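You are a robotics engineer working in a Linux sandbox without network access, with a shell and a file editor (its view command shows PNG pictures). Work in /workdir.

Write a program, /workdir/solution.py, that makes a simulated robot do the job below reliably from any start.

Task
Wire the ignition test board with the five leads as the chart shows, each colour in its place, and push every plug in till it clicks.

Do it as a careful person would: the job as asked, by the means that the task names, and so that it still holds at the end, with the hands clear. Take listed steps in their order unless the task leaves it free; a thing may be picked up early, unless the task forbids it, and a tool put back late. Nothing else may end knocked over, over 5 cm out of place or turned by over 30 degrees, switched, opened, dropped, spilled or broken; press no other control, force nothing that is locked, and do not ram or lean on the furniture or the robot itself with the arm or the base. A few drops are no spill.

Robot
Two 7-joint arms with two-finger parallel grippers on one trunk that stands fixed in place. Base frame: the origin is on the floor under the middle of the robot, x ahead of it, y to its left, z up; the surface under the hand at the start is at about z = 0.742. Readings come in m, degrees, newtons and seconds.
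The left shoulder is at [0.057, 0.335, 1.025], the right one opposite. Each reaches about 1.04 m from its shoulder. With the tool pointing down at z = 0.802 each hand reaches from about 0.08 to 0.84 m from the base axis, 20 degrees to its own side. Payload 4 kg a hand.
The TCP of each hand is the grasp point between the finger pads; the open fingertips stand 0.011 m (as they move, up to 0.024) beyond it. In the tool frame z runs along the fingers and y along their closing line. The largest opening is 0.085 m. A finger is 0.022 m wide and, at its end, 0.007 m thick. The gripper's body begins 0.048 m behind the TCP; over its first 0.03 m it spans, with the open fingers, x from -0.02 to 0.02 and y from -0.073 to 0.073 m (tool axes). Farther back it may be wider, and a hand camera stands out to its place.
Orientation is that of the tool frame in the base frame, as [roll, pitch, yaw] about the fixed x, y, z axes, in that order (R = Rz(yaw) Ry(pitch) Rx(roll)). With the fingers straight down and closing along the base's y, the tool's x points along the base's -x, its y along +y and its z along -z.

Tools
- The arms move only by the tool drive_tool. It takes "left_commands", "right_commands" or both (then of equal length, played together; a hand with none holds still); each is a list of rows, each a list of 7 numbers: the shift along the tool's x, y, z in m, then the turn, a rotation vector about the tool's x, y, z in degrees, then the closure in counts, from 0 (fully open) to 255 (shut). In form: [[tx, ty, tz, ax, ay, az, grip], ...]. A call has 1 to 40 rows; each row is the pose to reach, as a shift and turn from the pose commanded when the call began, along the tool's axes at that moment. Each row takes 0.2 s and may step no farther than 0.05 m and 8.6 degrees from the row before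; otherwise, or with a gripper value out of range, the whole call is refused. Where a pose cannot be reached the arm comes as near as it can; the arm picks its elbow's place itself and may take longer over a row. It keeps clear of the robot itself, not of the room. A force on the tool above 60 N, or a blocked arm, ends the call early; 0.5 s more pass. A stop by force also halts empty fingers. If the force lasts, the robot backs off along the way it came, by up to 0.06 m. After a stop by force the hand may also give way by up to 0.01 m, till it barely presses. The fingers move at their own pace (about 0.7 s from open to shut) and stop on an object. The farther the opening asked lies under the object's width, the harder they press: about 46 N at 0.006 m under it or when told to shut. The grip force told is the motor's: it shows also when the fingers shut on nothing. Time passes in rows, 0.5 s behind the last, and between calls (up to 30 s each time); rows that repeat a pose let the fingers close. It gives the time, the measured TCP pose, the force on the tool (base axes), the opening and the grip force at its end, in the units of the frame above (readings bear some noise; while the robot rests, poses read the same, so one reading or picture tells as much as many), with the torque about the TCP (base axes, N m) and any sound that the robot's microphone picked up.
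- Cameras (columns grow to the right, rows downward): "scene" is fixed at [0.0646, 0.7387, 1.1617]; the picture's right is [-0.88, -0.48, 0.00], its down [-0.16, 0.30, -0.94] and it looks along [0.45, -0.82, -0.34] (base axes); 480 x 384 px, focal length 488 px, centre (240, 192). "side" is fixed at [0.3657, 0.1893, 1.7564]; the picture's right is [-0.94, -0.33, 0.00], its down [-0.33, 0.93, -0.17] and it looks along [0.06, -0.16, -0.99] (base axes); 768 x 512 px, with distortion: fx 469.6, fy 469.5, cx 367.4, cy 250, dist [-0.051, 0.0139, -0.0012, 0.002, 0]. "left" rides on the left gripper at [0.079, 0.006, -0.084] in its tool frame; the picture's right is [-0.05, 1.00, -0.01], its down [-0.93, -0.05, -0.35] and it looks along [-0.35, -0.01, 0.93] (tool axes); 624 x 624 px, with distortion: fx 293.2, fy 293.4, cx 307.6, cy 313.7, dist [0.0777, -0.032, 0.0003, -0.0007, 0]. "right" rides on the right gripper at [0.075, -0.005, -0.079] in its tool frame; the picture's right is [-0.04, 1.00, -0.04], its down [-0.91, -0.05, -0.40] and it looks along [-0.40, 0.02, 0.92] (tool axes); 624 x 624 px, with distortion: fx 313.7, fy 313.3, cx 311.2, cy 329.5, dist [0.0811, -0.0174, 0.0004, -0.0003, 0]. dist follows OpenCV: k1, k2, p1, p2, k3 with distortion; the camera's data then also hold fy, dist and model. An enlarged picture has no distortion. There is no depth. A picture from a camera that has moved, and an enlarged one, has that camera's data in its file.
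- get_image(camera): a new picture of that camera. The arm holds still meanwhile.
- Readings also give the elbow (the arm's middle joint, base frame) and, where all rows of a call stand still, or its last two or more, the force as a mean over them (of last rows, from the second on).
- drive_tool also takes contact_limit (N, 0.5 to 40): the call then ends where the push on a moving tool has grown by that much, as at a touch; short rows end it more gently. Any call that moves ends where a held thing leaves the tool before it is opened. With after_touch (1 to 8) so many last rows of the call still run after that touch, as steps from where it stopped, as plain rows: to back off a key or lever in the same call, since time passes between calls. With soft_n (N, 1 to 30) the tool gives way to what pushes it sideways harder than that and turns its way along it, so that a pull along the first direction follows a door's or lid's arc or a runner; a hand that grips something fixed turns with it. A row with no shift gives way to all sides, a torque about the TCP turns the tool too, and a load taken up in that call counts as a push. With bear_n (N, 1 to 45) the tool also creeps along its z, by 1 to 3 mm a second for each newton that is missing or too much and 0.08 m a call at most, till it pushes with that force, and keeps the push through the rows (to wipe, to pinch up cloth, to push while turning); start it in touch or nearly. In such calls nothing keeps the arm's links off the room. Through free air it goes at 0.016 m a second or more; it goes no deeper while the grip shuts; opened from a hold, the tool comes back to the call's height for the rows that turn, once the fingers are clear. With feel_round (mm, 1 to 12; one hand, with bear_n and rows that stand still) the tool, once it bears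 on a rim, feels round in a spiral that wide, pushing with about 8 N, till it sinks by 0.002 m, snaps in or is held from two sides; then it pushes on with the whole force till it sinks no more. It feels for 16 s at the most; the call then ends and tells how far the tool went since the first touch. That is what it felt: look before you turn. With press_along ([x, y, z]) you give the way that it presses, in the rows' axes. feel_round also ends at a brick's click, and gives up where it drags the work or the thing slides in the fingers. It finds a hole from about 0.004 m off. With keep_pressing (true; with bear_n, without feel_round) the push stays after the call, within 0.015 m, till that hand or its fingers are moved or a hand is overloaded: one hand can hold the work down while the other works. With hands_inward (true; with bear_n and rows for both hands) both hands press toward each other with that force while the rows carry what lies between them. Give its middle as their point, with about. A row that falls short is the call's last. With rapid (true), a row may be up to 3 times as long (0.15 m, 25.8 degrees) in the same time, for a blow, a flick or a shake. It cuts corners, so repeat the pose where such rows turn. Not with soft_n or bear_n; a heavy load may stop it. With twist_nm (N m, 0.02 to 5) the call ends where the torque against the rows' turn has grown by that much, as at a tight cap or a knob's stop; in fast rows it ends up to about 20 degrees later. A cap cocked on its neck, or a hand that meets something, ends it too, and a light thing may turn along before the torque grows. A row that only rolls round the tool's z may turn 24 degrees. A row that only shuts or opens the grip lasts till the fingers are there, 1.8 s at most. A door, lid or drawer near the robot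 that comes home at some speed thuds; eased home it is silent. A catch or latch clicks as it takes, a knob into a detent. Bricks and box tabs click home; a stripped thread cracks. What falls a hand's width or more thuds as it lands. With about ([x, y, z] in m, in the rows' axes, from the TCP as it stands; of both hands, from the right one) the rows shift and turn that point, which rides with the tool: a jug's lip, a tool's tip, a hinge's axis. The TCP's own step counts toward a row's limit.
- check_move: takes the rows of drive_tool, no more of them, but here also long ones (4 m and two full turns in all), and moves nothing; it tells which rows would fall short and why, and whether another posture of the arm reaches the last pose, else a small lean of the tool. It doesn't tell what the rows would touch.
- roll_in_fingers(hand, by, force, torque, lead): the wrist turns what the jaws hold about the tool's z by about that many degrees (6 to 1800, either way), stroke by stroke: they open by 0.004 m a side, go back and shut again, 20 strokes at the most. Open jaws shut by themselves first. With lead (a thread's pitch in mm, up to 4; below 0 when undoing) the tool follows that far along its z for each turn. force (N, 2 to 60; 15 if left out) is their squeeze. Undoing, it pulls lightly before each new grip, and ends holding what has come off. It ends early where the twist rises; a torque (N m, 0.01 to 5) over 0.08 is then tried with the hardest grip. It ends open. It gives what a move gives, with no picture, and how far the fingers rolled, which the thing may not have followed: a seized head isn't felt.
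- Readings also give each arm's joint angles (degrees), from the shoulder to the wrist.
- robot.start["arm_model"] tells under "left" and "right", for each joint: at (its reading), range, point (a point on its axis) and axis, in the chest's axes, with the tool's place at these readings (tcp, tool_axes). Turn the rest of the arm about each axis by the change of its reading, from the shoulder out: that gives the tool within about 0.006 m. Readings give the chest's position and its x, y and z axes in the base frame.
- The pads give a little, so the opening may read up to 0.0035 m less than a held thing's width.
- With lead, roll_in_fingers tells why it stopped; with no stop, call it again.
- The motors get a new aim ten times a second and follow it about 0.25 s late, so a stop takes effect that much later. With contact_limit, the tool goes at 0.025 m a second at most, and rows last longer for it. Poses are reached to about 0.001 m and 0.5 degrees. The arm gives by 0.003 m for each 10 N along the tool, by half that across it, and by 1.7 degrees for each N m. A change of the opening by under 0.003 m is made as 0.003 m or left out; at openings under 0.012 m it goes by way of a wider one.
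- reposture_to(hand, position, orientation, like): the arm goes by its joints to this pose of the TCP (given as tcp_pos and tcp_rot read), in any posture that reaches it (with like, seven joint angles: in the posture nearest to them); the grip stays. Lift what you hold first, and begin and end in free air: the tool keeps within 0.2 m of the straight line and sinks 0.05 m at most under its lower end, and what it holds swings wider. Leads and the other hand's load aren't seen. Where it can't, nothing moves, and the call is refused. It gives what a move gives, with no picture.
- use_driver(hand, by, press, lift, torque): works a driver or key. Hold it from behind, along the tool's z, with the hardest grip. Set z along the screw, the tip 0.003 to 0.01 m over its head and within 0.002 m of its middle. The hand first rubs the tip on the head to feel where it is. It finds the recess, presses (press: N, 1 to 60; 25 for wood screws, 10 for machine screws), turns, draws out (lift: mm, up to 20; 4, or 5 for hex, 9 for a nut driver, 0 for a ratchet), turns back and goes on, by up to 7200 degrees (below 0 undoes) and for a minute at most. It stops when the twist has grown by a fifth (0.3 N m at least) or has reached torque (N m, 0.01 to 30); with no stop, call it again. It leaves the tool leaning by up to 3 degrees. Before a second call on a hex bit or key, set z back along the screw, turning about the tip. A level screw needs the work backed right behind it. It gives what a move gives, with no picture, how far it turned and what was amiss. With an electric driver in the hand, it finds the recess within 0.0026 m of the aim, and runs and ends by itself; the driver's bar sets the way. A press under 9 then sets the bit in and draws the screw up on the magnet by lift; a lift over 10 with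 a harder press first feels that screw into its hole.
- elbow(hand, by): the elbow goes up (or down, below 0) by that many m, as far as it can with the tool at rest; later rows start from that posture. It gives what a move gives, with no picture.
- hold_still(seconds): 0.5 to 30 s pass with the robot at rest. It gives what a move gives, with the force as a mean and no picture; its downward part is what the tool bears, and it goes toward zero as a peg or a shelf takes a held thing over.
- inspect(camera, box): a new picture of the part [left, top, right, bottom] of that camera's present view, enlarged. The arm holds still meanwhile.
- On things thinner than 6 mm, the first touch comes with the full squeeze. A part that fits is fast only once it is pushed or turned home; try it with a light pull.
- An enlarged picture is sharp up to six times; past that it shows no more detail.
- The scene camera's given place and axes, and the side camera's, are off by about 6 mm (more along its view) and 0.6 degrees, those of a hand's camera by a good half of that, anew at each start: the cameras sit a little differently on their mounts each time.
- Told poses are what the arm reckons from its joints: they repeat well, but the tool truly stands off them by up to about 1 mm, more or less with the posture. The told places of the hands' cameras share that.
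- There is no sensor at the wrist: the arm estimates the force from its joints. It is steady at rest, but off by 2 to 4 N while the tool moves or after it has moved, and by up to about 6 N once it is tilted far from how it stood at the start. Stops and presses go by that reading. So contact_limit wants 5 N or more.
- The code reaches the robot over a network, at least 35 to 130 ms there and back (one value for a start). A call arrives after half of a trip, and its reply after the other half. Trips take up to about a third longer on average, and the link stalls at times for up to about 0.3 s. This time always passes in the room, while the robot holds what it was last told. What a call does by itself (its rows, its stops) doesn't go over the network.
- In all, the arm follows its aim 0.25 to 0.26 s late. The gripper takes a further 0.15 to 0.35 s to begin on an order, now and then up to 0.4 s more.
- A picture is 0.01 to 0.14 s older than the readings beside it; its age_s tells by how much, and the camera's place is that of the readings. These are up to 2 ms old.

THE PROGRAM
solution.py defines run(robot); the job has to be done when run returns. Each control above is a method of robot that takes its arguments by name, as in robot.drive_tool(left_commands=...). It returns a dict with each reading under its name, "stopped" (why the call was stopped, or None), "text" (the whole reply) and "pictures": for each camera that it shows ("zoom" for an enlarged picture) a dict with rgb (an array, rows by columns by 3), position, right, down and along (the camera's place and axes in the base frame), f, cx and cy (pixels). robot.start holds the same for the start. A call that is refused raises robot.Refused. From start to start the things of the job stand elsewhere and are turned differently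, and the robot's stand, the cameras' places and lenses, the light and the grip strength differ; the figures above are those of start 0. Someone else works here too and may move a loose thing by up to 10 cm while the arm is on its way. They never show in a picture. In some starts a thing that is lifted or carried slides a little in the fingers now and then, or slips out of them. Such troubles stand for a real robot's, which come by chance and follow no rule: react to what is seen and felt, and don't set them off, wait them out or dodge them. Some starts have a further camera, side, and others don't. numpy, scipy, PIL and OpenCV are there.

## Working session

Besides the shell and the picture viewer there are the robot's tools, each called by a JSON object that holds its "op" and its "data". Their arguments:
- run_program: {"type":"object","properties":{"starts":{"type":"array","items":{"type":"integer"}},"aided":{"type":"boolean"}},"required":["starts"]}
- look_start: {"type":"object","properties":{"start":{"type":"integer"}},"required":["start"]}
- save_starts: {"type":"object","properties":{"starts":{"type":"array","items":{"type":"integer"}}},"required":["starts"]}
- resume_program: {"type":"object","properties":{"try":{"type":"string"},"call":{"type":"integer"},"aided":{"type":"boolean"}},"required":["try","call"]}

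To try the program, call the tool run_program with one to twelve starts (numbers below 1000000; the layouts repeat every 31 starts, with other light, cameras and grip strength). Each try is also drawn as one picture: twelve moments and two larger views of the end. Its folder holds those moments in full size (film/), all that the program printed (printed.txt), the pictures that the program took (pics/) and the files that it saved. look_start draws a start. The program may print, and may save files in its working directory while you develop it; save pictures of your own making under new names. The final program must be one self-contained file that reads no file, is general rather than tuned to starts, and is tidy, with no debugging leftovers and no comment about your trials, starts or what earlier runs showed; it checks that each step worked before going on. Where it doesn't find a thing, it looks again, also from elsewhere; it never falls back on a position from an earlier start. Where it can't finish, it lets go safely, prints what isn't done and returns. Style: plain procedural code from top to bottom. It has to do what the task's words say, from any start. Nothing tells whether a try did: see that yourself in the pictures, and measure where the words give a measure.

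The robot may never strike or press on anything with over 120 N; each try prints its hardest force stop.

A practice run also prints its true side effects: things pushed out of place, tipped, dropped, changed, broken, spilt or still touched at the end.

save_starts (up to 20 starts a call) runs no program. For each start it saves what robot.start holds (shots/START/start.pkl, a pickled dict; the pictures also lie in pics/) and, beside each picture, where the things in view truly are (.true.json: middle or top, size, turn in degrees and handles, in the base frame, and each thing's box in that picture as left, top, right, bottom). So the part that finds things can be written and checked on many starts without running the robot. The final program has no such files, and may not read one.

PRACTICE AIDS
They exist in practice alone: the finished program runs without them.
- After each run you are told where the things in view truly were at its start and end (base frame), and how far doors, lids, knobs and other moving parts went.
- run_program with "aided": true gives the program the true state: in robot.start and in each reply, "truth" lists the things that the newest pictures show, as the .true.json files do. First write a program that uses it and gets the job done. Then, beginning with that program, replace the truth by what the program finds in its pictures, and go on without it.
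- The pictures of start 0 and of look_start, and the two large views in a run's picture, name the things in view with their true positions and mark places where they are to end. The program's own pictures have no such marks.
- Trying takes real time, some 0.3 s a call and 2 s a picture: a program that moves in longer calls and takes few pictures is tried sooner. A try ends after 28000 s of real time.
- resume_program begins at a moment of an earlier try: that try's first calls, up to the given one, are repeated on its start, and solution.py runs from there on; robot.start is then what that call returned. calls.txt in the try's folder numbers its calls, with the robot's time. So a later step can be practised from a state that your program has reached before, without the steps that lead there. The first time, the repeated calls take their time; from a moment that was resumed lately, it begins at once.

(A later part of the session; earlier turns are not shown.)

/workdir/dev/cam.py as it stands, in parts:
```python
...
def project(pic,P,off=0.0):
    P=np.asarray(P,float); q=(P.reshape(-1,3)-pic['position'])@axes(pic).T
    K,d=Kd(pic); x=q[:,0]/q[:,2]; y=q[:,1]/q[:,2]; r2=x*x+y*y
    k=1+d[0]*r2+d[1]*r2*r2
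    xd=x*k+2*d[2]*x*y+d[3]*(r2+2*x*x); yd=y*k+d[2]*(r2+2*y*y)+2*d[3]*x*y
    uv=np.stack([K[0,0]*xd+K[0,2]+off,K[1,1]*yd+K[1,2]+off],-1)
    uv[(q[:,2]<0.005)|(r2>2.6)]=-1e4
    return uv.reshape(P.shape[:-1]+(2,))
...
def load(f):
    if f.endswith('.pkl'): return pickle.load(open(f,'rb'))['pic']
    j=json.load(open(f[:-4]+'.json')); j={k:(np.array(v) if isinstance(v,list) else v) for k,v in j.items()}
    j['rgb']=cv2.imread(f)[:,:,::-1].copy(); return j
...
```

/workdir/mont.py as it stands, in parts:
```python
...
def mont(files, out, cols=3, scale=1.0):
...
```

{"op": "run_program", "data": {"starts": [1,2,3,5,6,7,8,13], "aided": true}}

```text
start 1: the program ran to its end; ended at 45 s after 24 calls; force stops 0; side effects: none; picture: runs/005_start1/film.png
truly, at the start (base frame, m): red lead middle [0.484, 0.102, 0.749]; red plug middle [0.595, 0.079, 0.753], turned -129.0 degrees; red plug middle [0.57, 0.006, 0.753], turned -122.0 degrees; orange lead middle [0.434, -0.14, 0.75]; orange plug middle [0.542, -0.137, 0.753], turned -105.0 degrees; orange plug middle [0.553, -0.183, 0.753], turned -101.0 degrees; green lead middle [0.411, 0.333, 0.749]; green plug middle [0.542, 0.286, 0.753], turned -108.0 degrees; green plug middle [0.464, 0.257, 0.753], turned -106.0 degrees; blue lead middle [0.455, -0.081, 0.75]; blue plug middle [0.573, -0.036, 0.753], turned -79.0 degrees; blue plug middle [0.566, -0.084, 0.753], turned -80.0 degrees; yellow lead middle [0.394, 0.185, 0.749]; yellow plug middle [0.433, 0.203, 0.753], turned -140.0 degrees; yellow plug middle [0.539, 0.2, 0.753], turned -97.0 degrees; dowel sleeve middle [0.366, 0.472, 0.764], turned -53.0 degrees
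truly, at the end (base frame, m): red lead middle [0.484, 0.102, 0.749]; red plug middle [0.595, 0.079, 0.753], turned -129.0 degrees; red plug middle [0.57, 0.006, 0.753], turned -122.0 degrees; orange lead middle [0.434, -0.14, 0.75]; orange plug middle [0.542, -0.137, 0.753], turned -105.0 degrees; orange plug middle [0.553, -0.183, 0.753], turned -101.0 degrees; green lead middle [0.411, 0.333, 0.749]; green plug middle [0.542, 0.286, 0.753], turned -108.0 degrees; green plug middle [0.464, 0.257, 0.753], turned -106.0 degrees; blue lead middle [0.455, -0.081, 0.75]; blue plug middle [0.573, -0.036, 0.753], turned -79.0 degrees; blue plug middle [0.566, -0.084, 0.753], turned -80.0 degrees; yellow lead middle [0.394, 0.185, 0.749]; yellow plug middle [0.433, 0.203, 0.753], turned -140.0 degrees; yellow plug middle [0.539, 0.2, 0.753], turned -97.0 degrees; ignition test board middle [0.69, 0.088, 0.832], turned -82.0 degrees
[-60.8, 10.8, -76.9, 97.0, -169.3, -80.9, -17.4] 13.0
[-60.4, 10.5, -76.0, 96.9, -169.6, -80.8, -17.1] 24.8
move right [ 0.4977 -0.1409  1.04  ] err [-17.1  24.3   8.9] [ -0.5 -11.4   0.2] q [-149  -16 -176   88 -175  -66  -28] F [0.0, 0.2, 0.9] w 0.0851 0.0 None t 31.8 {}
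move right [ 0.572 -0.137  0.95 ] err [-62.1  13.8  64.9] [-2.6 -8.7 -0.4] q [-150  -22 -174   85 -176  -66  -26] F [-0.4, 0.5, 1.2] w 0.0851 0.0 None t 37.9 {}
move right [ 0.603 -0.036  0.95 ] err [-63.9 -58.   43.4] [-4. -7. -0.] q [-149  -30 -175   77 -176  -69  -28] F [0.1, 0.2, 1.5] w 0.0851 0.0 None t 39.0 {}
move right [ 0.36 -0.42  1.06] err [102.3 187.5 -38. ] [-4.2 -5.  -0.4] q [-162  -13 -175   96 -175  -67  -16] F [-0.7, 1.0, 0.5] w 0.0851 0.1 None t 40.8 {}

start 2: the program ran to its end; ended at 45 s after 24 calls; force stops 0; side effects: none; picture: runs/005_start2/film.png
truly, at the start (base frame, m): red lead middle [0.428, -0.086, 0.746]; red plug middle [0.525, -0.127, 0.748], turned -133.0 degrees; red plug middle [0.513, -0.174, 0.748], turned -138.0 degrees; orange lead middle [0.323, -0.304, 0.744]; orange plug middle [0.455, -0.298, 0.748], turned -102.0 degrees; orange plug middle [0.41, -0.34, 0.748], turned -88.0 degrees; green lead middle [0.466, 0.043, 0.744]; green plug middle [0.549, 0.146, 0.748], turned -39.0 degrees; green plug middle [0.568, 0.054, 0.748], turned -38.0 degrees; blue lead middle [0.416, -0.176, 0.744]; blue plug middle [0.485, -0.276, 0.748], turned -161.0 degrees; blue plug middle [0.451, -0.27, 0.748], turned -132.0 degrees; yellow lead middle [0.399, -0.019, 0.745]; yellow plug middle [0.529, -0.029, 0.748], turned -103.0 degrees; yellow plug middle [0.481, -0.031, 0.748], turned -82.0 degrees; plug cap middle [0.557, 0.279, 0.774], turned -131.0 degrees
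truly, at the end (base frame, m): red lead middle [0.428, -0.086, 0.746]; red plug middle [0.525, -0.127, 0.748], turned -133.0 degrees; red plug middle [0.513, -0.174, 0.748], turned -138.0 degrees; orange lead middle [0.323, -0.304, 0.744]; orange plug middle [0.455, -0.298, 0.748], turned -102.0 degrees; orange plug middle [0.41, -0.34, 0.748], turned -88.0 degrees; green lead middle [0.466, 0.043, 0.744]; green plug middle [0.549, 0.146, 0.748], turned -39.0 degrees; green plug middle [0.568, 0.054, 0.748], turned -38.0 degrees; blue lead middle [0.416, -0.176, 0.744]; blue plug middle [0.485, -0.276, 0.748], turned -161.0 degrees; blue plug middle [0.451, -0.27, 0.748], turned -132.0 degrees; yellow lead middle [0.399, -0.019, 0.745]; yellow plug middle [0.529, -0.029, 0.748], turned -103.0 degrees; yellow plug middle [0.481, -0.031, 0.748], turned -82.0 degrees; ignition test board middle [0.613, -0.134, 0.816], turned -97.0 degrees
[-60.1, 10.5, -75.6, 96.8, -169.8, -80.9, -16.8] 10.2
[-60.8, 9.8, -75.8, 97.2, -170.1, -80.4, -16.4] 20.6
move right [ 0.4566 -0.3345  1.04  ] err [-13.4 104.2  13.1] [  0.2 -17.2   0. ] q [-158   -1 -172  107 -176  -55  -16] F [0.8, 4.3, 2.4] w 0.0851 0.1 None t 31.2 {}
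move right [ 0.485 -0.298  0.95 ] err [-42.7  65.8 101.4] [ -0.1 -16.5   0.1] q [-158   -2 -172  106 -176  -56  -16] F [0.7, 2.1, 2.6] w 0.0851 0.0 None t 37.5 {}
move right [ 0.481 -0.27   0.95 ] err [-38.8  36.8  98.6] [ -0.1 -16.5   0.1] q [-158   -2 -172  107 -176  -55  -16] F [0.0, 2.0, 1.8] w 0.0851 0.2 None t 38.4 {}
move right [ 0.36 -0.42  1.06] err [ 80.3 184.6 -11.3] [ -0.3 -15.9   0.1] q [-158   -2 -172  107 -176  -56  -15] F [0.1, 1.7, 1.5] w 0.0851 0.0 None t 39.2 {}

start 3: the program ran to its end; ended at 50 s after 24 calls; force stops 0; side effects: none; picture: runs/005_start3/film.png
truly, at the start (base frame, m): red lead middle [0.365, -0.181, 0.751]; red plug middle [0.457, -0.115, 0.754], turned -48.0 degrees; red plug middle [0.477, -0.177, 0.754], turned -96.0 degrees; orange lead middle [0.373, -0.369, 0.75]; orange plug middle [0.456, -0.362, 0.754], turned -121.0 degrees; orange plug middle [0.503, -0.407, 0.754], turned -107.0 degrees; green lead middle [0.429, 0.043, 0.752]; green plug middle [0.532, 0.101, 0.754], turned -61.0 degrees; green plug middle [0.543, 0.049, 0.754], turned -75.0 degrees; blue lead middle [0.374, -0.308, 0.752]; blue plug middle [0.459, -0.223, 0.754], turned -70.0 degrees; blue plug middle [0.498, -0.342, 0.754], turned -100.0 degrees; yellow lead middle [0.433, -0.009, 0.75]; yellow plug middle [0.549, -0.009, 0.754], turned -88.0 degrees; yellow plug middle [0.531, -0.075, 0.754], turned -114.0 degrees; plug cap middle [0.549, 0.308, 0.781], turned -141.0 degrees
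truly, at the end (base frame, m): red lead middle [0.365, -0.181, 0.751]; red plug middle [0.457, -0.115, 0.754], turned -48.0 degrees; red plug middle [0.477, -0.177, 0.754], turned -96.0 degrees; orange lead middle [0.373, -0.369, 0.75]; orange plug middle [0.456, -0.362, 0.754], turned -121.0 degrees; orange plug middle [0.503, -0.407, 0.754], turned -107.0 degrees; green lead middle [0.429, 0.043, 0.752]; green plug middle [0.532, 0.101, 0.754], turned -61.0 degrees; green plug middle [0.543, 0.049, 0.754], turned -75.0 degrees; blue lead middle [0.374, -0.308, 0.752]; blue plug middle [0.459, -0.223, 0.754], turned -70.0 degrees; blue plug middle [0.498, -0.342, 0.754], turned -100.0 degrees; yellow lead middle [0.433, -0.009, 0.75]; yellow plug middle [0.549, -0.009, 0.754], turned -88.0 degrees; yellow plug middle [0.531, -0.075, 0.754], turned -114.0 degrees; ignition test board middle [0.667, -0.17, 0.826], turned -94.0 degrees
[-61.7, 10.6, -77.4, 97.2, -169.5, -80.5, -16.9] 11.2
[-60.1, 9.6, -74.8, 97.2, -170.3, -80.4, -16.1] 24.5

start 5: the program ran to its end; ended at 42 s after 24 calls; force stops 0; side effects: none; picture: runs/005_start5/film.png
truly, at the start (base frame, m): red lead middle [0.447, 0.155, 0.75]; red plug middle [0.523, 0.224, 0.754], turned -76.0 degrees; red plug middle [0.57, 0.193, 0.754], turned -51.0 degrees; orange lead middle [0.468, -0.126, 0.75]; orange plug middle [0.542, -0.018, 0.754], turned -50.0 degrees; orange plug middle [0.573, -0.095, 0.754], turned -36.0 degrees; green lead middle [0.322, 0.389, 0.75]; green plug middle [0.459, 0.417, 0.754], turned -107.0 degrees; green plug middle [0.387, 0.343, 0.754], turned -40.0 degrees; blue lead middle [0.474, 0.044, 0.75]; blue plug middle [0.596, 0.067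, 0.754], turned -77.0 degrees; blue plug middle [0.571, 0.03, 0.754], turned -53.0 degrees; yellow lead middle [0.375, 0.288, 0.75]; yellow plug middle [0.47, 0.368, 0.754], turned -56.0 degrees; yellow plug middle [0.495, 0.272, 0.754], turned -104.0 degrees; dowel sleeve middle [0.429, 0.609, 0.765], turned -40.0 degrees
truly, at the end (base frame, m): red lead middle [0.447, 0.155, 0.75]; red plug middle [0.523, 0.224, 0.754], turned -76.0 degrees; red plug middle [0.57, 0.193, 0.754], turned -51.0 degrees; orange lead middle [0.468, -0.126, 0.75]; orange plug middle [0.542, -0.018, 0.754], turned -50.0 degrees; orange plug middle [0.573, -0.095, 0.754], turned -36.0 degrees; green lead middle [0.322, 0.389, 0.75]; green plug middle [0.459, 0.417, 0.754], turned -107.0 degrees; green plug middle [0.387, 0.343, 0.754], turned -40.0 degrees; blue lead middle [0.474, 0.044, 0.75]; blue plug middle [0.596, 0.067, 0.754], turned -77.0 degrees; blue plug middle [0.571, 0.03, 0.754], turned -53.0 degrees; yellow lead middle [0.375, 0.288, 0.75]; yellow plug middle [0.47, 0.368, 0.754], turned -56.0 degrees; yellow plug middle [0.495, 0.272, 0.754], turned -104.0 degrees; ignition test board middle [0.679, 0.124, 0.832], turned -80.0 degrees
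[-61.1, 9.6, -75.7, 97.3, -170.4, -80.3, -16.1] 12.0
[-60.8, 10.0, -75.8, 97.2, -170.0, -80.5, -16.4] 22.8
move right [ 0.572 -0.018  0.95 ] err [ 3.7 -5.4 19.6] [-2.8 -9.4 -0.4] q [-145  -38 -174   66 -176  -69  -32] F [-0.3, 0.3, 0.6] w 0.0851 0.1 None t 35.1 {}
move right [0.626 0.067 0.95 ] err [-45.8 -79.2  18.3] [-3.3 -8.9 -0.4] q [-144  -40 -174   63 -176  -71  -33] F [-1.3, -1.9, 1.5] w 0.0851 0.1 None t 36.0 {}
move right [ 0.36 -0.42  1.06] err [118.9 221.6 -50.3] [-3.9 -5.8 -0.3] q [-158  -17 -175   94 -176  -65  -19] F [-0.8, 0.7, 0.7] w 0.0851 0.1 None t 38.6 {}

start 6: the program ran to its end; ended at 45 s after 24 calls; force stops 0; side effects: none; picture: runs/005_start6/film.png
truly, at the start (base frame, m): red lead middle [0.5, -0.046, 0.737]; red plug middle [0.601, 0.027, 0.741], turned -71.0 degrees; red plug middle [0.595, -0.039, 0.741], turned -65.0 degrees; orange lead middle [0.488, -0.283, 0.737]; orange plug middle [0.6, -0.22, 0.741], turned -76.0 degrees; orange plug middle [0.594, -0.303, 0.741], turned -70.0 degrees; green lead middle [0.397, 0.101, 0.737]; green plug middle [0.504, 0.146, 0.741], turned -80.0 degrees; green plug middle [0.513, 0.095, 0.741], turned -80.0 degrees; blue lead middle [0.553, -0.166, 0.737]; blue plug middle [0.626, -0.119, 0.741], turned -47.0 degrees; blue plug middle [0.662, -0.1, 0.741], turned -42.0 degrees; yellow lead middle [0.477, 0.121, 0.739]; yellow plug middle [0.588, 0.146, 0.741], turned -90.0 degrees; yellow plug middle [0.588, 0.094, 0.741], turned -90.0 degrees; dowel sleeve middle [0.509, 0.362, 0.752], turned -22.0 degrees
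truly, at the end (base frame, m): red lead middle [0.5, -0.046, 0.737]; red plug middle [0.601, 0.027, 0.741], turned -71.0 degrees; red plug middle [0.595, -0.039, 0.741], turned -65.0 degrees; orange lead middle [0.488, -0.283, 0.737]; orange plug middle [0.6, -0.22, 0.741], turned -76.0 degrees; orange plug middle [0.594, -0.303, 0.741], turned -70.0 degrees; green lead middle [0.397, 0.101, 0.737]; green plug middle [0.504, 0.146, 0.741], turned -80.0 degrees; green plug middle [0.513, 0.095, 0.741], turned -80.0 degrees; blue lead middle [0.553, -0.166, 0.737]; blue plug middle [0.626, -0.119, 0.741], turned -47.0 degrees; blue plug middle [0.662, -0.1, 0.741], turned -42.0 degrees; yellow lead middle [0.477, 0.121, 0.739]; yellow plug middle [0.588, 0.146, 0.741], turned -90.0 degrees; yellow plug middle [0.588, 0.094, 0.741], turned -90.0 degrees; ignition test board middle [0.746, -0.031, 0.81], turned -79.0 degrees
[-60.4, 9.9, -75.4, 97.1, -170.1, -80.4, -16.3] 11.5
[-60.4, 10.0, -75.2, 97.1, -170.3, -80.5, -16.1] 25.9
move right [ 0.5471 -0.2273  1.04  ] err [-29.9  46.9  10. ] [ -1.7 -12.7  -0.2] q [-157  -16 -175   88 -175  -64  -20] F [1.2, -0.9, -0.2] w 0.0852 0.2 None t 32.5 {}
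move right [ 0.63 -0.22  0.95] err [-86.5  30.   74.4] [ -3.3 -10.1  -0.5] q [-158  -22 -173   84 -176  -65  -18] F [1.4, -0.2, -0.4] w 0.0852 0.0 None t 37.6 {}
move right [ 0.692 -0.1    0.95 ] err [-104.8  -61.7   52.1] [-4.6 -8.4 -0.2] q [-158  -31 -175   74 -176  -69  -19] F [1.6, -0.4, -0.4] w 0.0852 0.1 None t 38.6 {}
move right [ 0.36 -0.42  1.06] err [125.1 144.  -32.4] [-5.1 -5.2 -0.2] q [-168  -15 -175   93 -175  -68   -9] F [2.6, 0.6, -1.2] w 0.0852 0.2 None t 40.2 {}

start 7: the program ran to its end; ended at 47 s after 24 calls; force stops 0; side effects: none; picture: runs/005_start7/film.png
truly, at the start (base frame, m): red lead middle [0.402, 0.039, 0.734]; red plug middle [0.512, 0.069, 0.737], turned -109.0 degrees; red plug middle [0.503, -0.037, 0.737], turned -133.0 degrees; orange lead middle [0.427, -0.271, 0.734]; orange plug middle [0.506, -0.182, 0.737], turned -66.0 degrees; orange plug middle [0.553, -0.265, 0.737], turned -71.0 degrees; green lead middle [0.384, 0.237, 0.734]; green plug middle [0.496, 0.208, 0.737], turned -127.0 degrees; green plug middle [0.456, 0.138, 0.737], turned -147.0 degrees; blue lead middle [0.373, -0.152, 0.734]; blue plug middle [0.458, -0.088, 0.737], turned -87.0 degrees; blue plug middle [0.487, -0.119, 0.737], turned -79.0 degrees; yellow lead middle [0.319, 0.078, 0.734]; yellow plug middle [0.438, 0.117, 0.737], turned -114.0 degrees; yellow plug middle [0.408, -0.027, 0.737], turned -119.0 degrees; dowel sleeve middle [0.418, 0.423, 0.749], turned -48.0 degrees
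truly, at the end (base frame, m): red lead middle [0.402, 0.039, 0.734]; red plug middle [0.512, 0.069, 0.737], turned -109.0 degrees; red plug middle [0.503, -0.037, 0.737], turned -133.0 degrees; orange lead middle [0.427, -0.271, 0.734]; orange plug middle [0.506, -0.182, 0.737], turned -66.0 degrees; orange plug middle [0.553, -0.265, 0.737], turned -71.0 degrees; green lead middle [0.384, 0.237, 0.734]; green plug middle [0.496, 0.208, 0.737], turned -127.0 degrees; green plug middle [0.456, 0.138, 0.737], turned -147.0 degrees; blue lead middle [0.373, -0.152, 0.734]; blue plug middle [0.458, -0.088, 0.737], turned -87.0 degrees; blue plug middle [0.487, -0.119, 0.737], turned -79.0 degrees; yellow lead middle [0.319, 0.078, 0.734]; yellow plug middle [0.438, 0.117, 0.737], turned -114.0 degrees; yellow plug middle [0.408, -0.027, 0.737], turned -119.0 degrees; ignition test board middle [0.66, 0.047, 0.809], turned -85.0 degrees
[-61.1, 10.4, -76.6, 97.1, -169.6, -80.6, -16.8] 12.7
[-60.8, 9.7, -75.4, 97.3, -170.4, -80.2, -16.2] 24.3
move right [ 0.4417 -0.2186  1.04  ] err [-6.7 43.8  8.9] [ -0.2 -11.8   0.3] q [-153   -6 -175  100 -175  -62  -24] F [-1.3, 2.8, -1.5] w 0.0853 0.0 None t 32.5 {}
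move right [ 0.536 -0.182  0.95 ] err [-93.6   6.5  90.7] [ -1.  -10.9  -0.2] q [-153   -8 -174   99 -175  -62  -24] F [-0.6, 2.4, -0.3] w 0.0853 0.1 None t 38.3 {}
move right [ 0.488 -0.088  0.95 ] err [-27.7 -50.9  53. ] [-2.7 -7.6  0. ] q [-149  -17 -174   95 -176  -62  -27] F [0.9, 2.8, -1.4] w 0.0853 0.0 None t 40.1 {}
move right [ 0.36 -0.42  1.06] err [ 78.9 228.8 -46.5] [-3.2 -6.6  0. ] q [-155  -12 -175  100 -175  -63  -22] F [-0.5, 1.6, -2.9] w 0.0853 0.1 None t 41.9 {}

start 8: the program ran to its end; ended at 48 s after 24 calls; force stops 0; side effects: none; picture: runs/005_start8/film.png
truly, at the start (base frame, m): red lead middle [0.337, -0.037, 0.752]; red plug middle [0.456, -0.072, 0.755], turned -131.0 degrees; red plug middle [0.405, -0.066, 0.755], turned -47.0 degrees; orange lead middle [0.353, -0.276, 0.752]; orange plug middle [0.456, -0.319, 0.755], turned -126.0 degrees; orange plug middle [0.452, -0.336, 0.755], turned -110.0 degrees; green lead middle [0.422, 0.215, 0.752]; green plug middle [0.528, 0.215, 0.755], turned -135.0 degrees; green plug middle [0.519, 0.13, 0.755], turned -125.0 degrees; blue lead middle [0.338, -0.139, 0.752]; blue plug middle [0.428, -0.118, 0.755], turned -98.0 degrees; blue plug middle [0.467, -0.153, 0.755], turned -101.0 degrees; yellow lead middle [0.385, 0.102, 0.752]; yellow plug middle [0.475, 0.061, 0.755], turned -154.0 degrees; yellow plug middle [0.465, 0.001, 0.755], turned -127.0 degrees; ignition test board middle [0.617, -0.048, 0.826], turned -97.0 degrees
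truly, at the end (base frame, m): red lead middle [0.337, -0.037, 0.752]; red plug middle [0.456, -0.072, 0.755], turned -131.0 degrees; red plug middle [0.405, -0.066, 0.755], turned -47.0 degrees; orange lead middle [0.353, -0.276, 0.752]; orange plug middle [0.456, -0.319, 0.755], turned -126.0 degrees; orange plug middle [0.452, -0.336, 0.755], turned -110.0 degrees; green lead middle [0.422, 0.215, 0.752]; green plug middle [0.528, 0.215, 0.755], turned -135.0 degrees; green plug middle [0.519, 0.13, 0.755], turned -125.0 degrees; blue lead middle [0.338, -0.139, 0.752]; blue plug middle [0.428, -0.118, 0.755], turned -98.0 degrees; blue plug middle [0.467, -0.153, 0.755], turned -101.0 degrees; yellow lead middle [0.385, 0.102, 0.752]; yellow plug middle [0.475, 0.061, 0.755], turned -154.0 degrees; yellow plug middle [0.465, 0.001, 0.755], turned -127.0 degrees; ignition test board middle [0.617, -0.048, 0.826], turned -97.0 degrees
[-61.1, 10.6, -76.8, 97.1, -169.6, -80.7, -17.2] 12.3
[-59.7, 10.2, -75.0, 96.9, -170.0, -80.7, -16.5] 25.8
move right [ 0.4251 -0.2657  1.04  ] err [-2.2 59.7  9.8] [ -0.3 -13.    0.1] q [-157   -3 -176  105 -175  -60  -21] F [0.1, 1.6, 0.4] w 0.085 0.1 None t 34.8 {}
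move right [ 0.486 -0.319  0.95 ] err [-63.  109.8  97.5] [ -0.3 -13.   -0. ] q [-157   -3 -175  105 -175  -60  -20] F [-0.1, 1.0, 0.1] w 0.085 0.1 None t 40.4 {}
move right [ 0.458 -0.118  0.95 ] err [-32.3 -81.5  87.9] [ -0.7 -11.4  -0.5] q [-156   -5 -175  104 -175  -60  -22] F [-1.1, -0.6, 0.3] w 0.085 0.0 None t 41.2 {}
move right [ 0.36 -0.42  1.06] err [ 61.9 210.9 -21.4] [ -0.9 -11.   -0.4] q [-156   -4 -174  105 -176  -61  -20] F [-1.1, 1.3, 0.2] w 0.085 0.0 None t 42.0 {}

start 13: the program ran to its end; ended at 46 s after 24 calls; force stops 0; side effects: none; picture: runs/005_start13/film.png
truly, at the start (base frame, m): red lead middle [0.485, -0.014, 0.745]; red plug middle [0.591, 0.033, 0.748], turned -79.0 degrees; red plug middle [0.601, -0.018, 0.748], turned -79.0 degrees; orange lead middle [0.395, -0.235, 0.745]; orange plug middle [0.513, -0.236, 0.748], turned -101.0 degrees; orange plug middle [0.501, -0.248, 0.748], turned -90.0 degrees; green lead middle [0.6, 0.301, 0.745]; green plug middle [0.695, 0.279, 0.748], turned -137.0 degrees; green plug middle [0.683, 0.194, 0.748], turned -136.0 degrees; blue lead middle [0.442, -0.117, 0.745]; blue plug middle [0.574, -0.079, 0.748], turned -80.0 degrees; blue plug middle [0.526, -0.179, 0.748], turned -86.0 degrees; yellow lead middle [0.502, 0.096, 0.745]; yellow plug middle [0.584, 0.193, 0.748], turned -46.0 degrees; yellow plug middle [0.612, 0.111, 0.748], turned -47.0 degrees; ignition test board middle [0.726, -0.027, 0.817], turned -104.0 degrees
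truly, at the end (base frame, m): red lead middle [0.485, -0.014, 0.745]; red plug middle [0.591, 0.033, 0.748], turned -79.0 degrees; red plug middle [0.601, -0.018, 0.748], turned -79.0 degrees; orange lead middle [0.395, -0.235, 0.745]; orange plug middle [0.513, -0.236, 0.748], turned -101.0 degrees; orange plug middle [0.501, -0.248, 0.748], turned -90.0 degrees; green lead middle [0.6, 0.301, 0.745]; green plug middle [0.695, 0.279, 0.748], turned -137.0 degrees; green plug middle [0.683, 0.194, 0.748], turned -136.0 degrees; blue lead middle [0.442, -0.117, 0.745]; blue plug middle [0.574, -0.079, 0.748], turned -80.0 degrees; blue plug middle [0.526, -0.179, 0.748], turned -86.0 degrees; yellow lead middle [0.502, 0.096, 0.745]; yellow plug middle [0.584, 0.193, 0.748], turned -46.0 degrees; yellow plug middle [0.612, 0.111, 0.748], turned -47.0 degrees; ignition test board middle [0.726, -0.027, 0.817], turned -104.0 degrees
[-60.2, 10.1, -75.3, 97.0, -170.1, -80.6, -16.3] 10.6
[-61.0, 9.7, -75.9, 97.3, -170.2, -80.2, -16.2] 23.2
move right [ 0.548 -0.195  1.04 ] err [-30.7  39.2   8.7] [ -1.3 -12.1  -0.1] q [-155  -18 -175   86 -176  -65  -22] F [0.6, -0.1, 1.0] w 0.0852 0.0 None t 31.1 {}
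move right [ 0.543 -0.236  0.95 ] err [-18.8  54.4  64.8] [-3.1 -9.3 -0.3] q [-158  -20 -176   88 -175  -64  -20] F [-0.6, 0.0, 2.6] w 0.0852 0.0 None t 37.0 {}
move right [ 0.604 -0.079  0.95 ] err [-53.5 -68.5  43.3] [-4.3 -7.2 -0.3] q [-155  -28 -175   80 -175  -67  -22] F [-1.2, -0.6, 3.0] w 0.0852 0.1 None t 38.2 {}
move right [ 0.36 -0.42  1.06] err [109.8 160.6 -38.4] [-4.6 -4.9 -0.4] q [-166  -14 -175   96 -175  -67  -12] F [0.0, -0.2, 1.3] w 0.0852 0.1 None t 40.4 {}
```

```bash
cd /workdir; ls runs
```

```text
002_start0
003_start0
004_start0
005_start1
005_start13
005_start2
005_start3
005_start5
005_start6
005_start7
005_start8
```

```bash
cd /workdir; python3 - <<'E'
import sys; sys.path.insert(0,'dev'); sys.path.insert(0,'.')
from cam import *; from mont import mont
ims=[]
for s,ns in [(2,['s0','s1','c1','oleft']),(5,['s2','s3','c1','tleft0']),(6,['s2','c1','oleft','tleft1']),(7,['s2','c1','oleft','tleft0'])]:
    ims+=[load(f'runs/005_start{s}/{n}.pkl')['rgb'][:,:,::-1] for n in ns]
mont(ims,'v/a.png',4,0.75)
E
```

```text
(no output)
```

View /workdir/v/a.png

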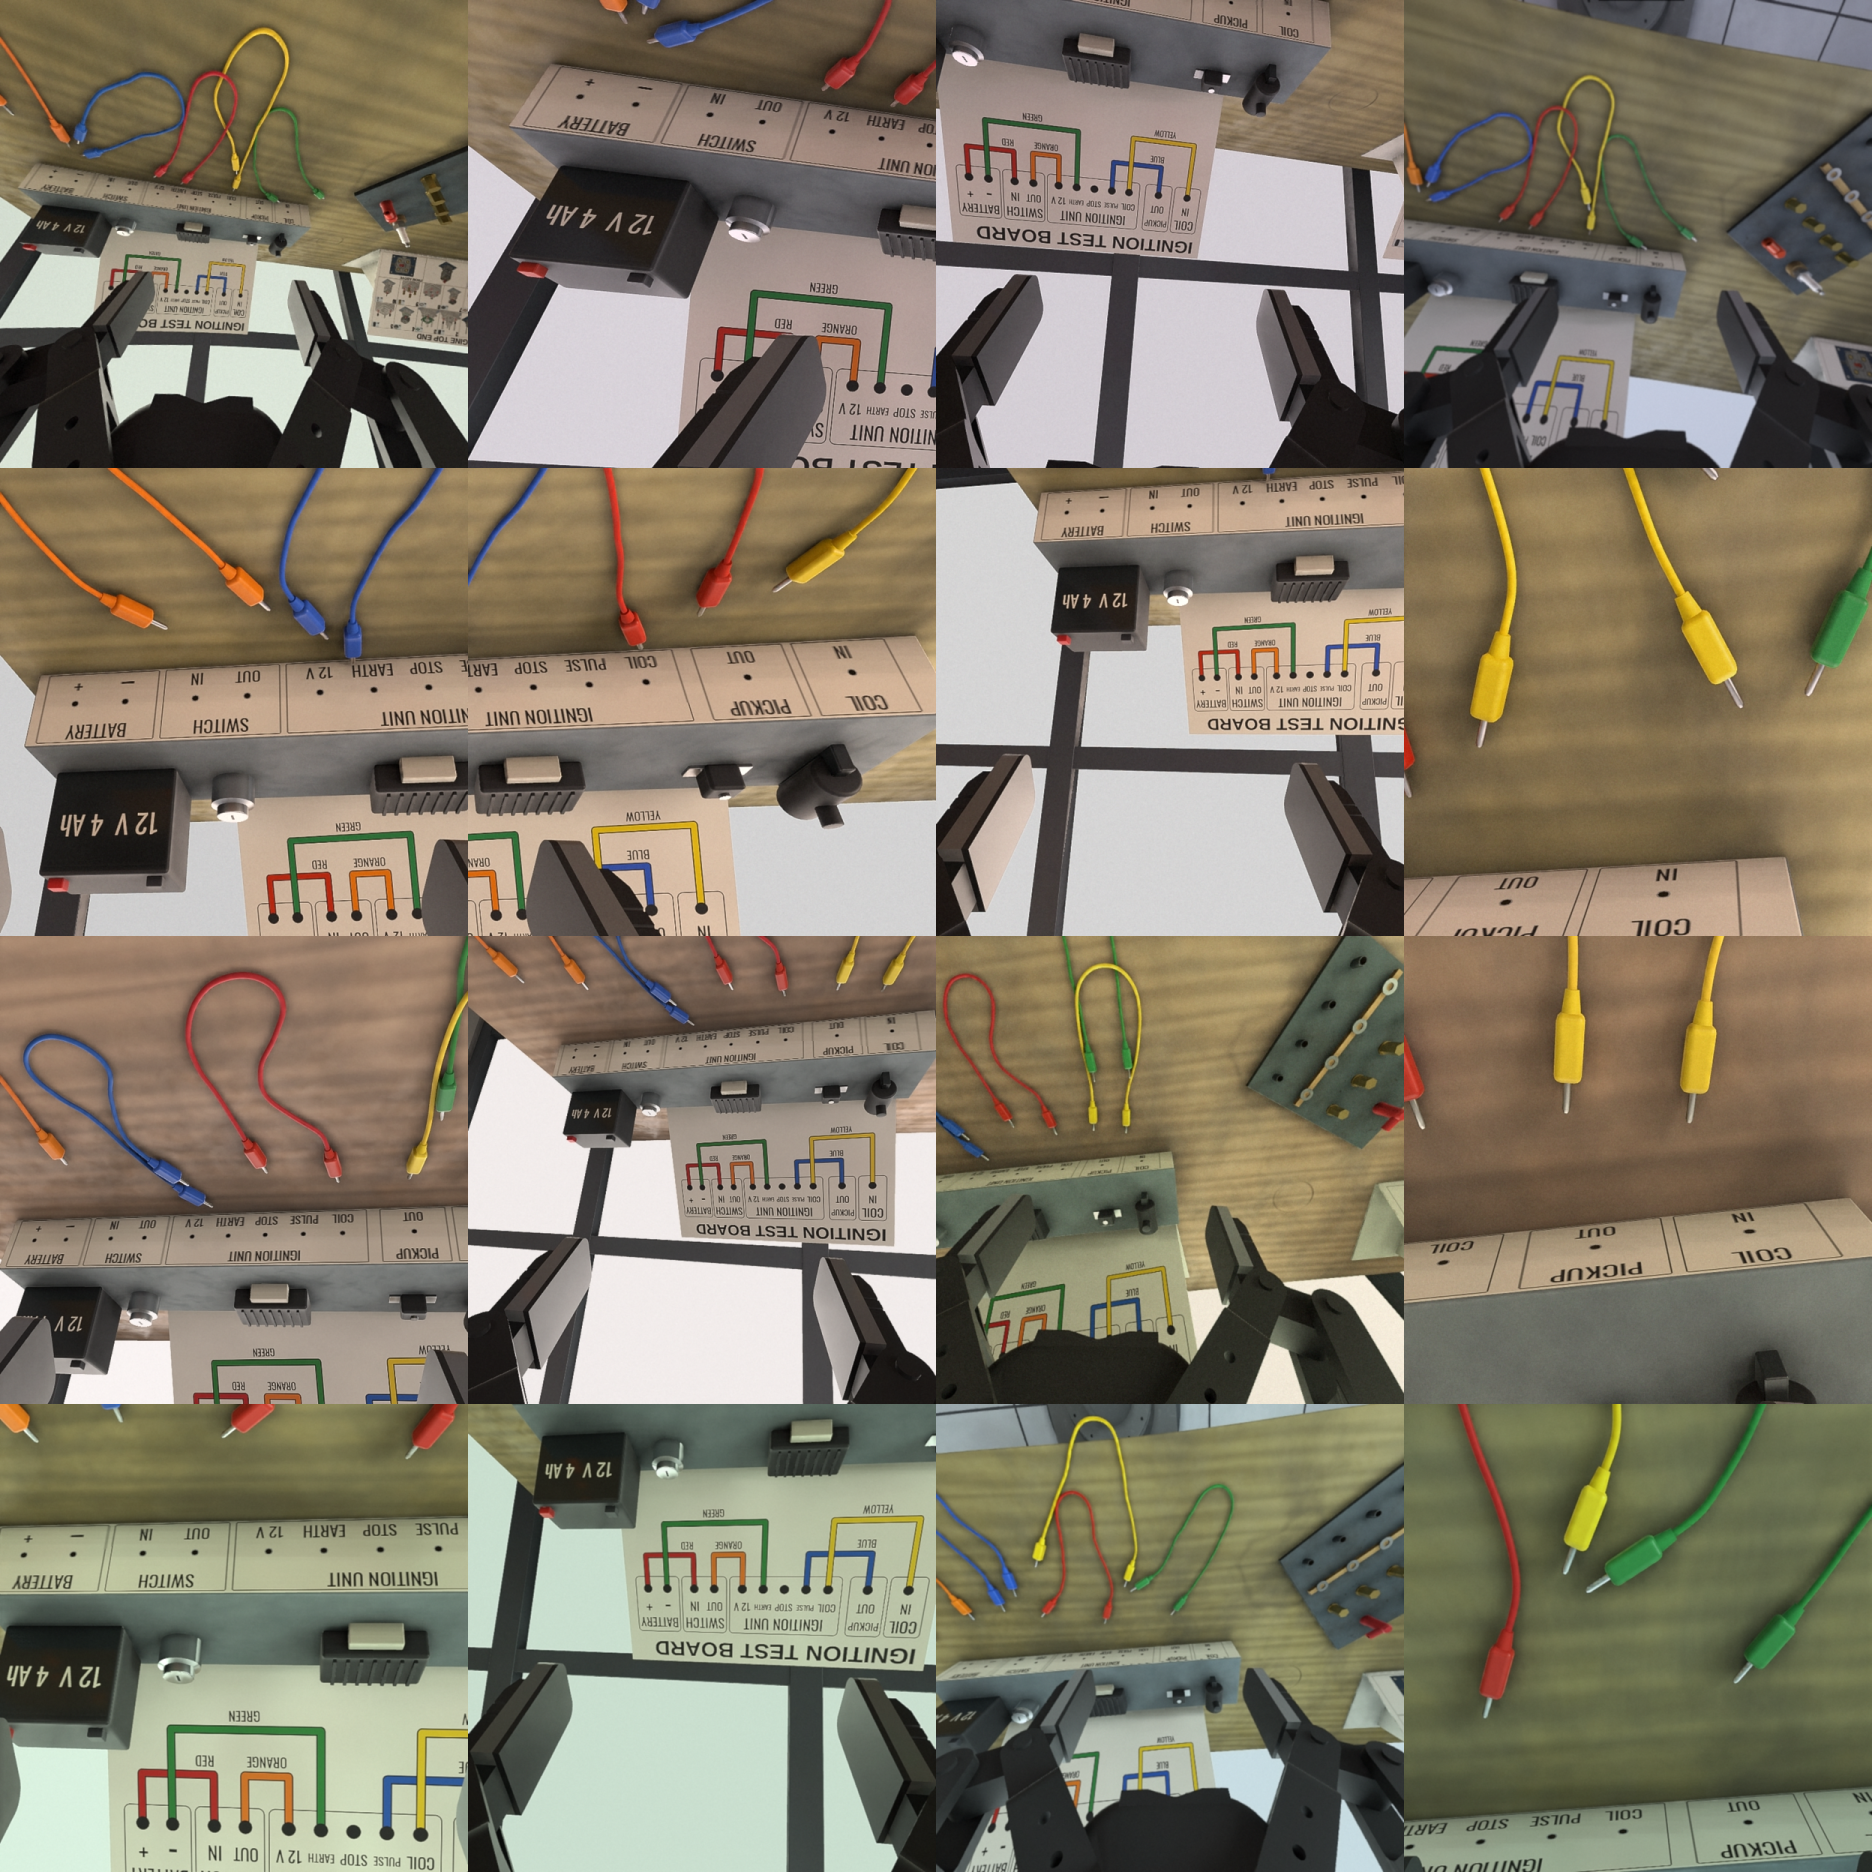

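```bash
cd /workdir; python3 -c "import matplotlib; print(matplotlib.__version__)"; cat > dev/colstat.py <<'E'
import sys,glob; sys.path.insert(0,'dev'); sys.path.insert(0,'.')
from cam import *
D=[]
def add(pic,tr,tag):
    rgb=cv2.blur(pic['rgb'].astype(np.float32),(3,3))
    for t in tr:
        if not t['name'].endswith(' plug') or t['size'][2]<0.04 or t['name'].startswith('spark'): continue
        a=np.radians(t['yaw']+90); u=np.array([np.cos(a),np.sin(a),0]); c=np.array(t['centre'])
        uv=project(pic,c-0.0025*u)
        if min(uv)<20 or uv[0]>600 or uv[1]>(600 if pic['f']>500 else 370): continue
        x,y=uv.astype(int); r=int(max(3,pic['f']/np.linalg.norm(c-pic['position'])*0.006))
        w=rgb[max(y-r,0):y+r+1,max(x-r,0):x+r+1].reshape(-1,3)
        tb=np.median(rgb[max(y-6*r,0):y+2*r,max(x-6*r,0):x+6*r].reshape(-1,3),0)
        ch=lambda v: v/v.sum(-1,keepdims=True)
        d=np.linalg.norm(ch(w)-ch(tb),axis=1); col=np.median(w[d>np.percentile(d,60)],0)
        D.append((tag,t['name'].split()[0],col,tb))
for i in range(16):
    for c in ('left','right'):
        add(load(f'shots/{i}/pics/000_{c}.png'),json.load(open(f'shots/{i}/pics/000_{c}.true.json'))['things'],(i,c))
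for d in glob.glob('runs/005_*'):
    tr=pickle.load(open(d+'/truth.pkl','rb'))
    for f in glob.glob(d+'/[sot]*.pkl'):
        if 'truth' not in f: add(load(f),tr,(int(d.split('start')[1]),f))
pickle.dump(D,open('dev/col.pkl','wb'))
im=np.full((700,1500,3),255,np.uint8)
C=dict(red=(0,0,255),orange=(0,128,255),yellow=(0,200,200),green=(0,160,0),blue=(255,0,0))
for tag,n,col,tb in D:
    for v,cc in ((col,C[n]),(tb,(90,90,90))):
        h,s,val=cv2.cvtColor(v[None,None].astype(np.float32),cv2.COLOR_RGB2HSV)[0,0]; h=(h+30)%360
        cv2.circle(im,(int(h*3),int(690-s*680)),2,cc,-1)
    l=np.log(col+8)-np.log(tb+8); cv2.circle(im,(int(1150+(l[0]-l[1])*200),int(420-(l[2]-(l[0]+l[1])/2)*200)),2,C[n],-1)
cv2.circle(im,(1150,420),5,(0,0,0),1)
for h in range(0,260,10): cv2.line(im,((h+30)*3,690),((h+30)*3,700 if h%30 else 0),(200,200,200),1)
for s in range(10): cv2.line(im,(0,690-s*68),(10,690-s*68),(0,0,0),1)
cv2.imwrite('v/a.png',im)
for n in C:
    L=np.array([np.log(c+8)-np.log(t+8) for _,m,c,t in D if m==n]); print(n,len(L),np.percentile(L,[2,50,98],axis=0).round(2).T.tolist())
E
python3 dev/colstat.py
```

```text
red 142 [[-0.19, 0.41, 0.62], [-1.07, -0.46, -0.04], [-1.2, -0.35, 0.05]]
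orange 104 [[0.28, 0.6, 0.82], [-0.11, 0.21, 0.41], [-0.96, -0.26, 0.13]]
yellow 134 [[-0.04, 0.49, 0.81], [-0.17, 0.52, 0.78], [-1.41, -0.48, 0.07]]
green 106 [[-1.48, -0.49, -0.13], [-0.69, 0.18, 0.46], [-1.05, -0.07, 0.2]]
blue 139 [[-0.76, -0.44, -0.07], [-0.22, 0.05, 0.24], [0.4, 0.78, 0.95]]Traceback (most recent call last):
  File "<string>", line 1, in <module>
    import matplotlib; print(matplotlib.__version__)
    ^^^^^^^^^^^^^^^^^
ModuleNotFoundError: No module named 'matplotlib'
```

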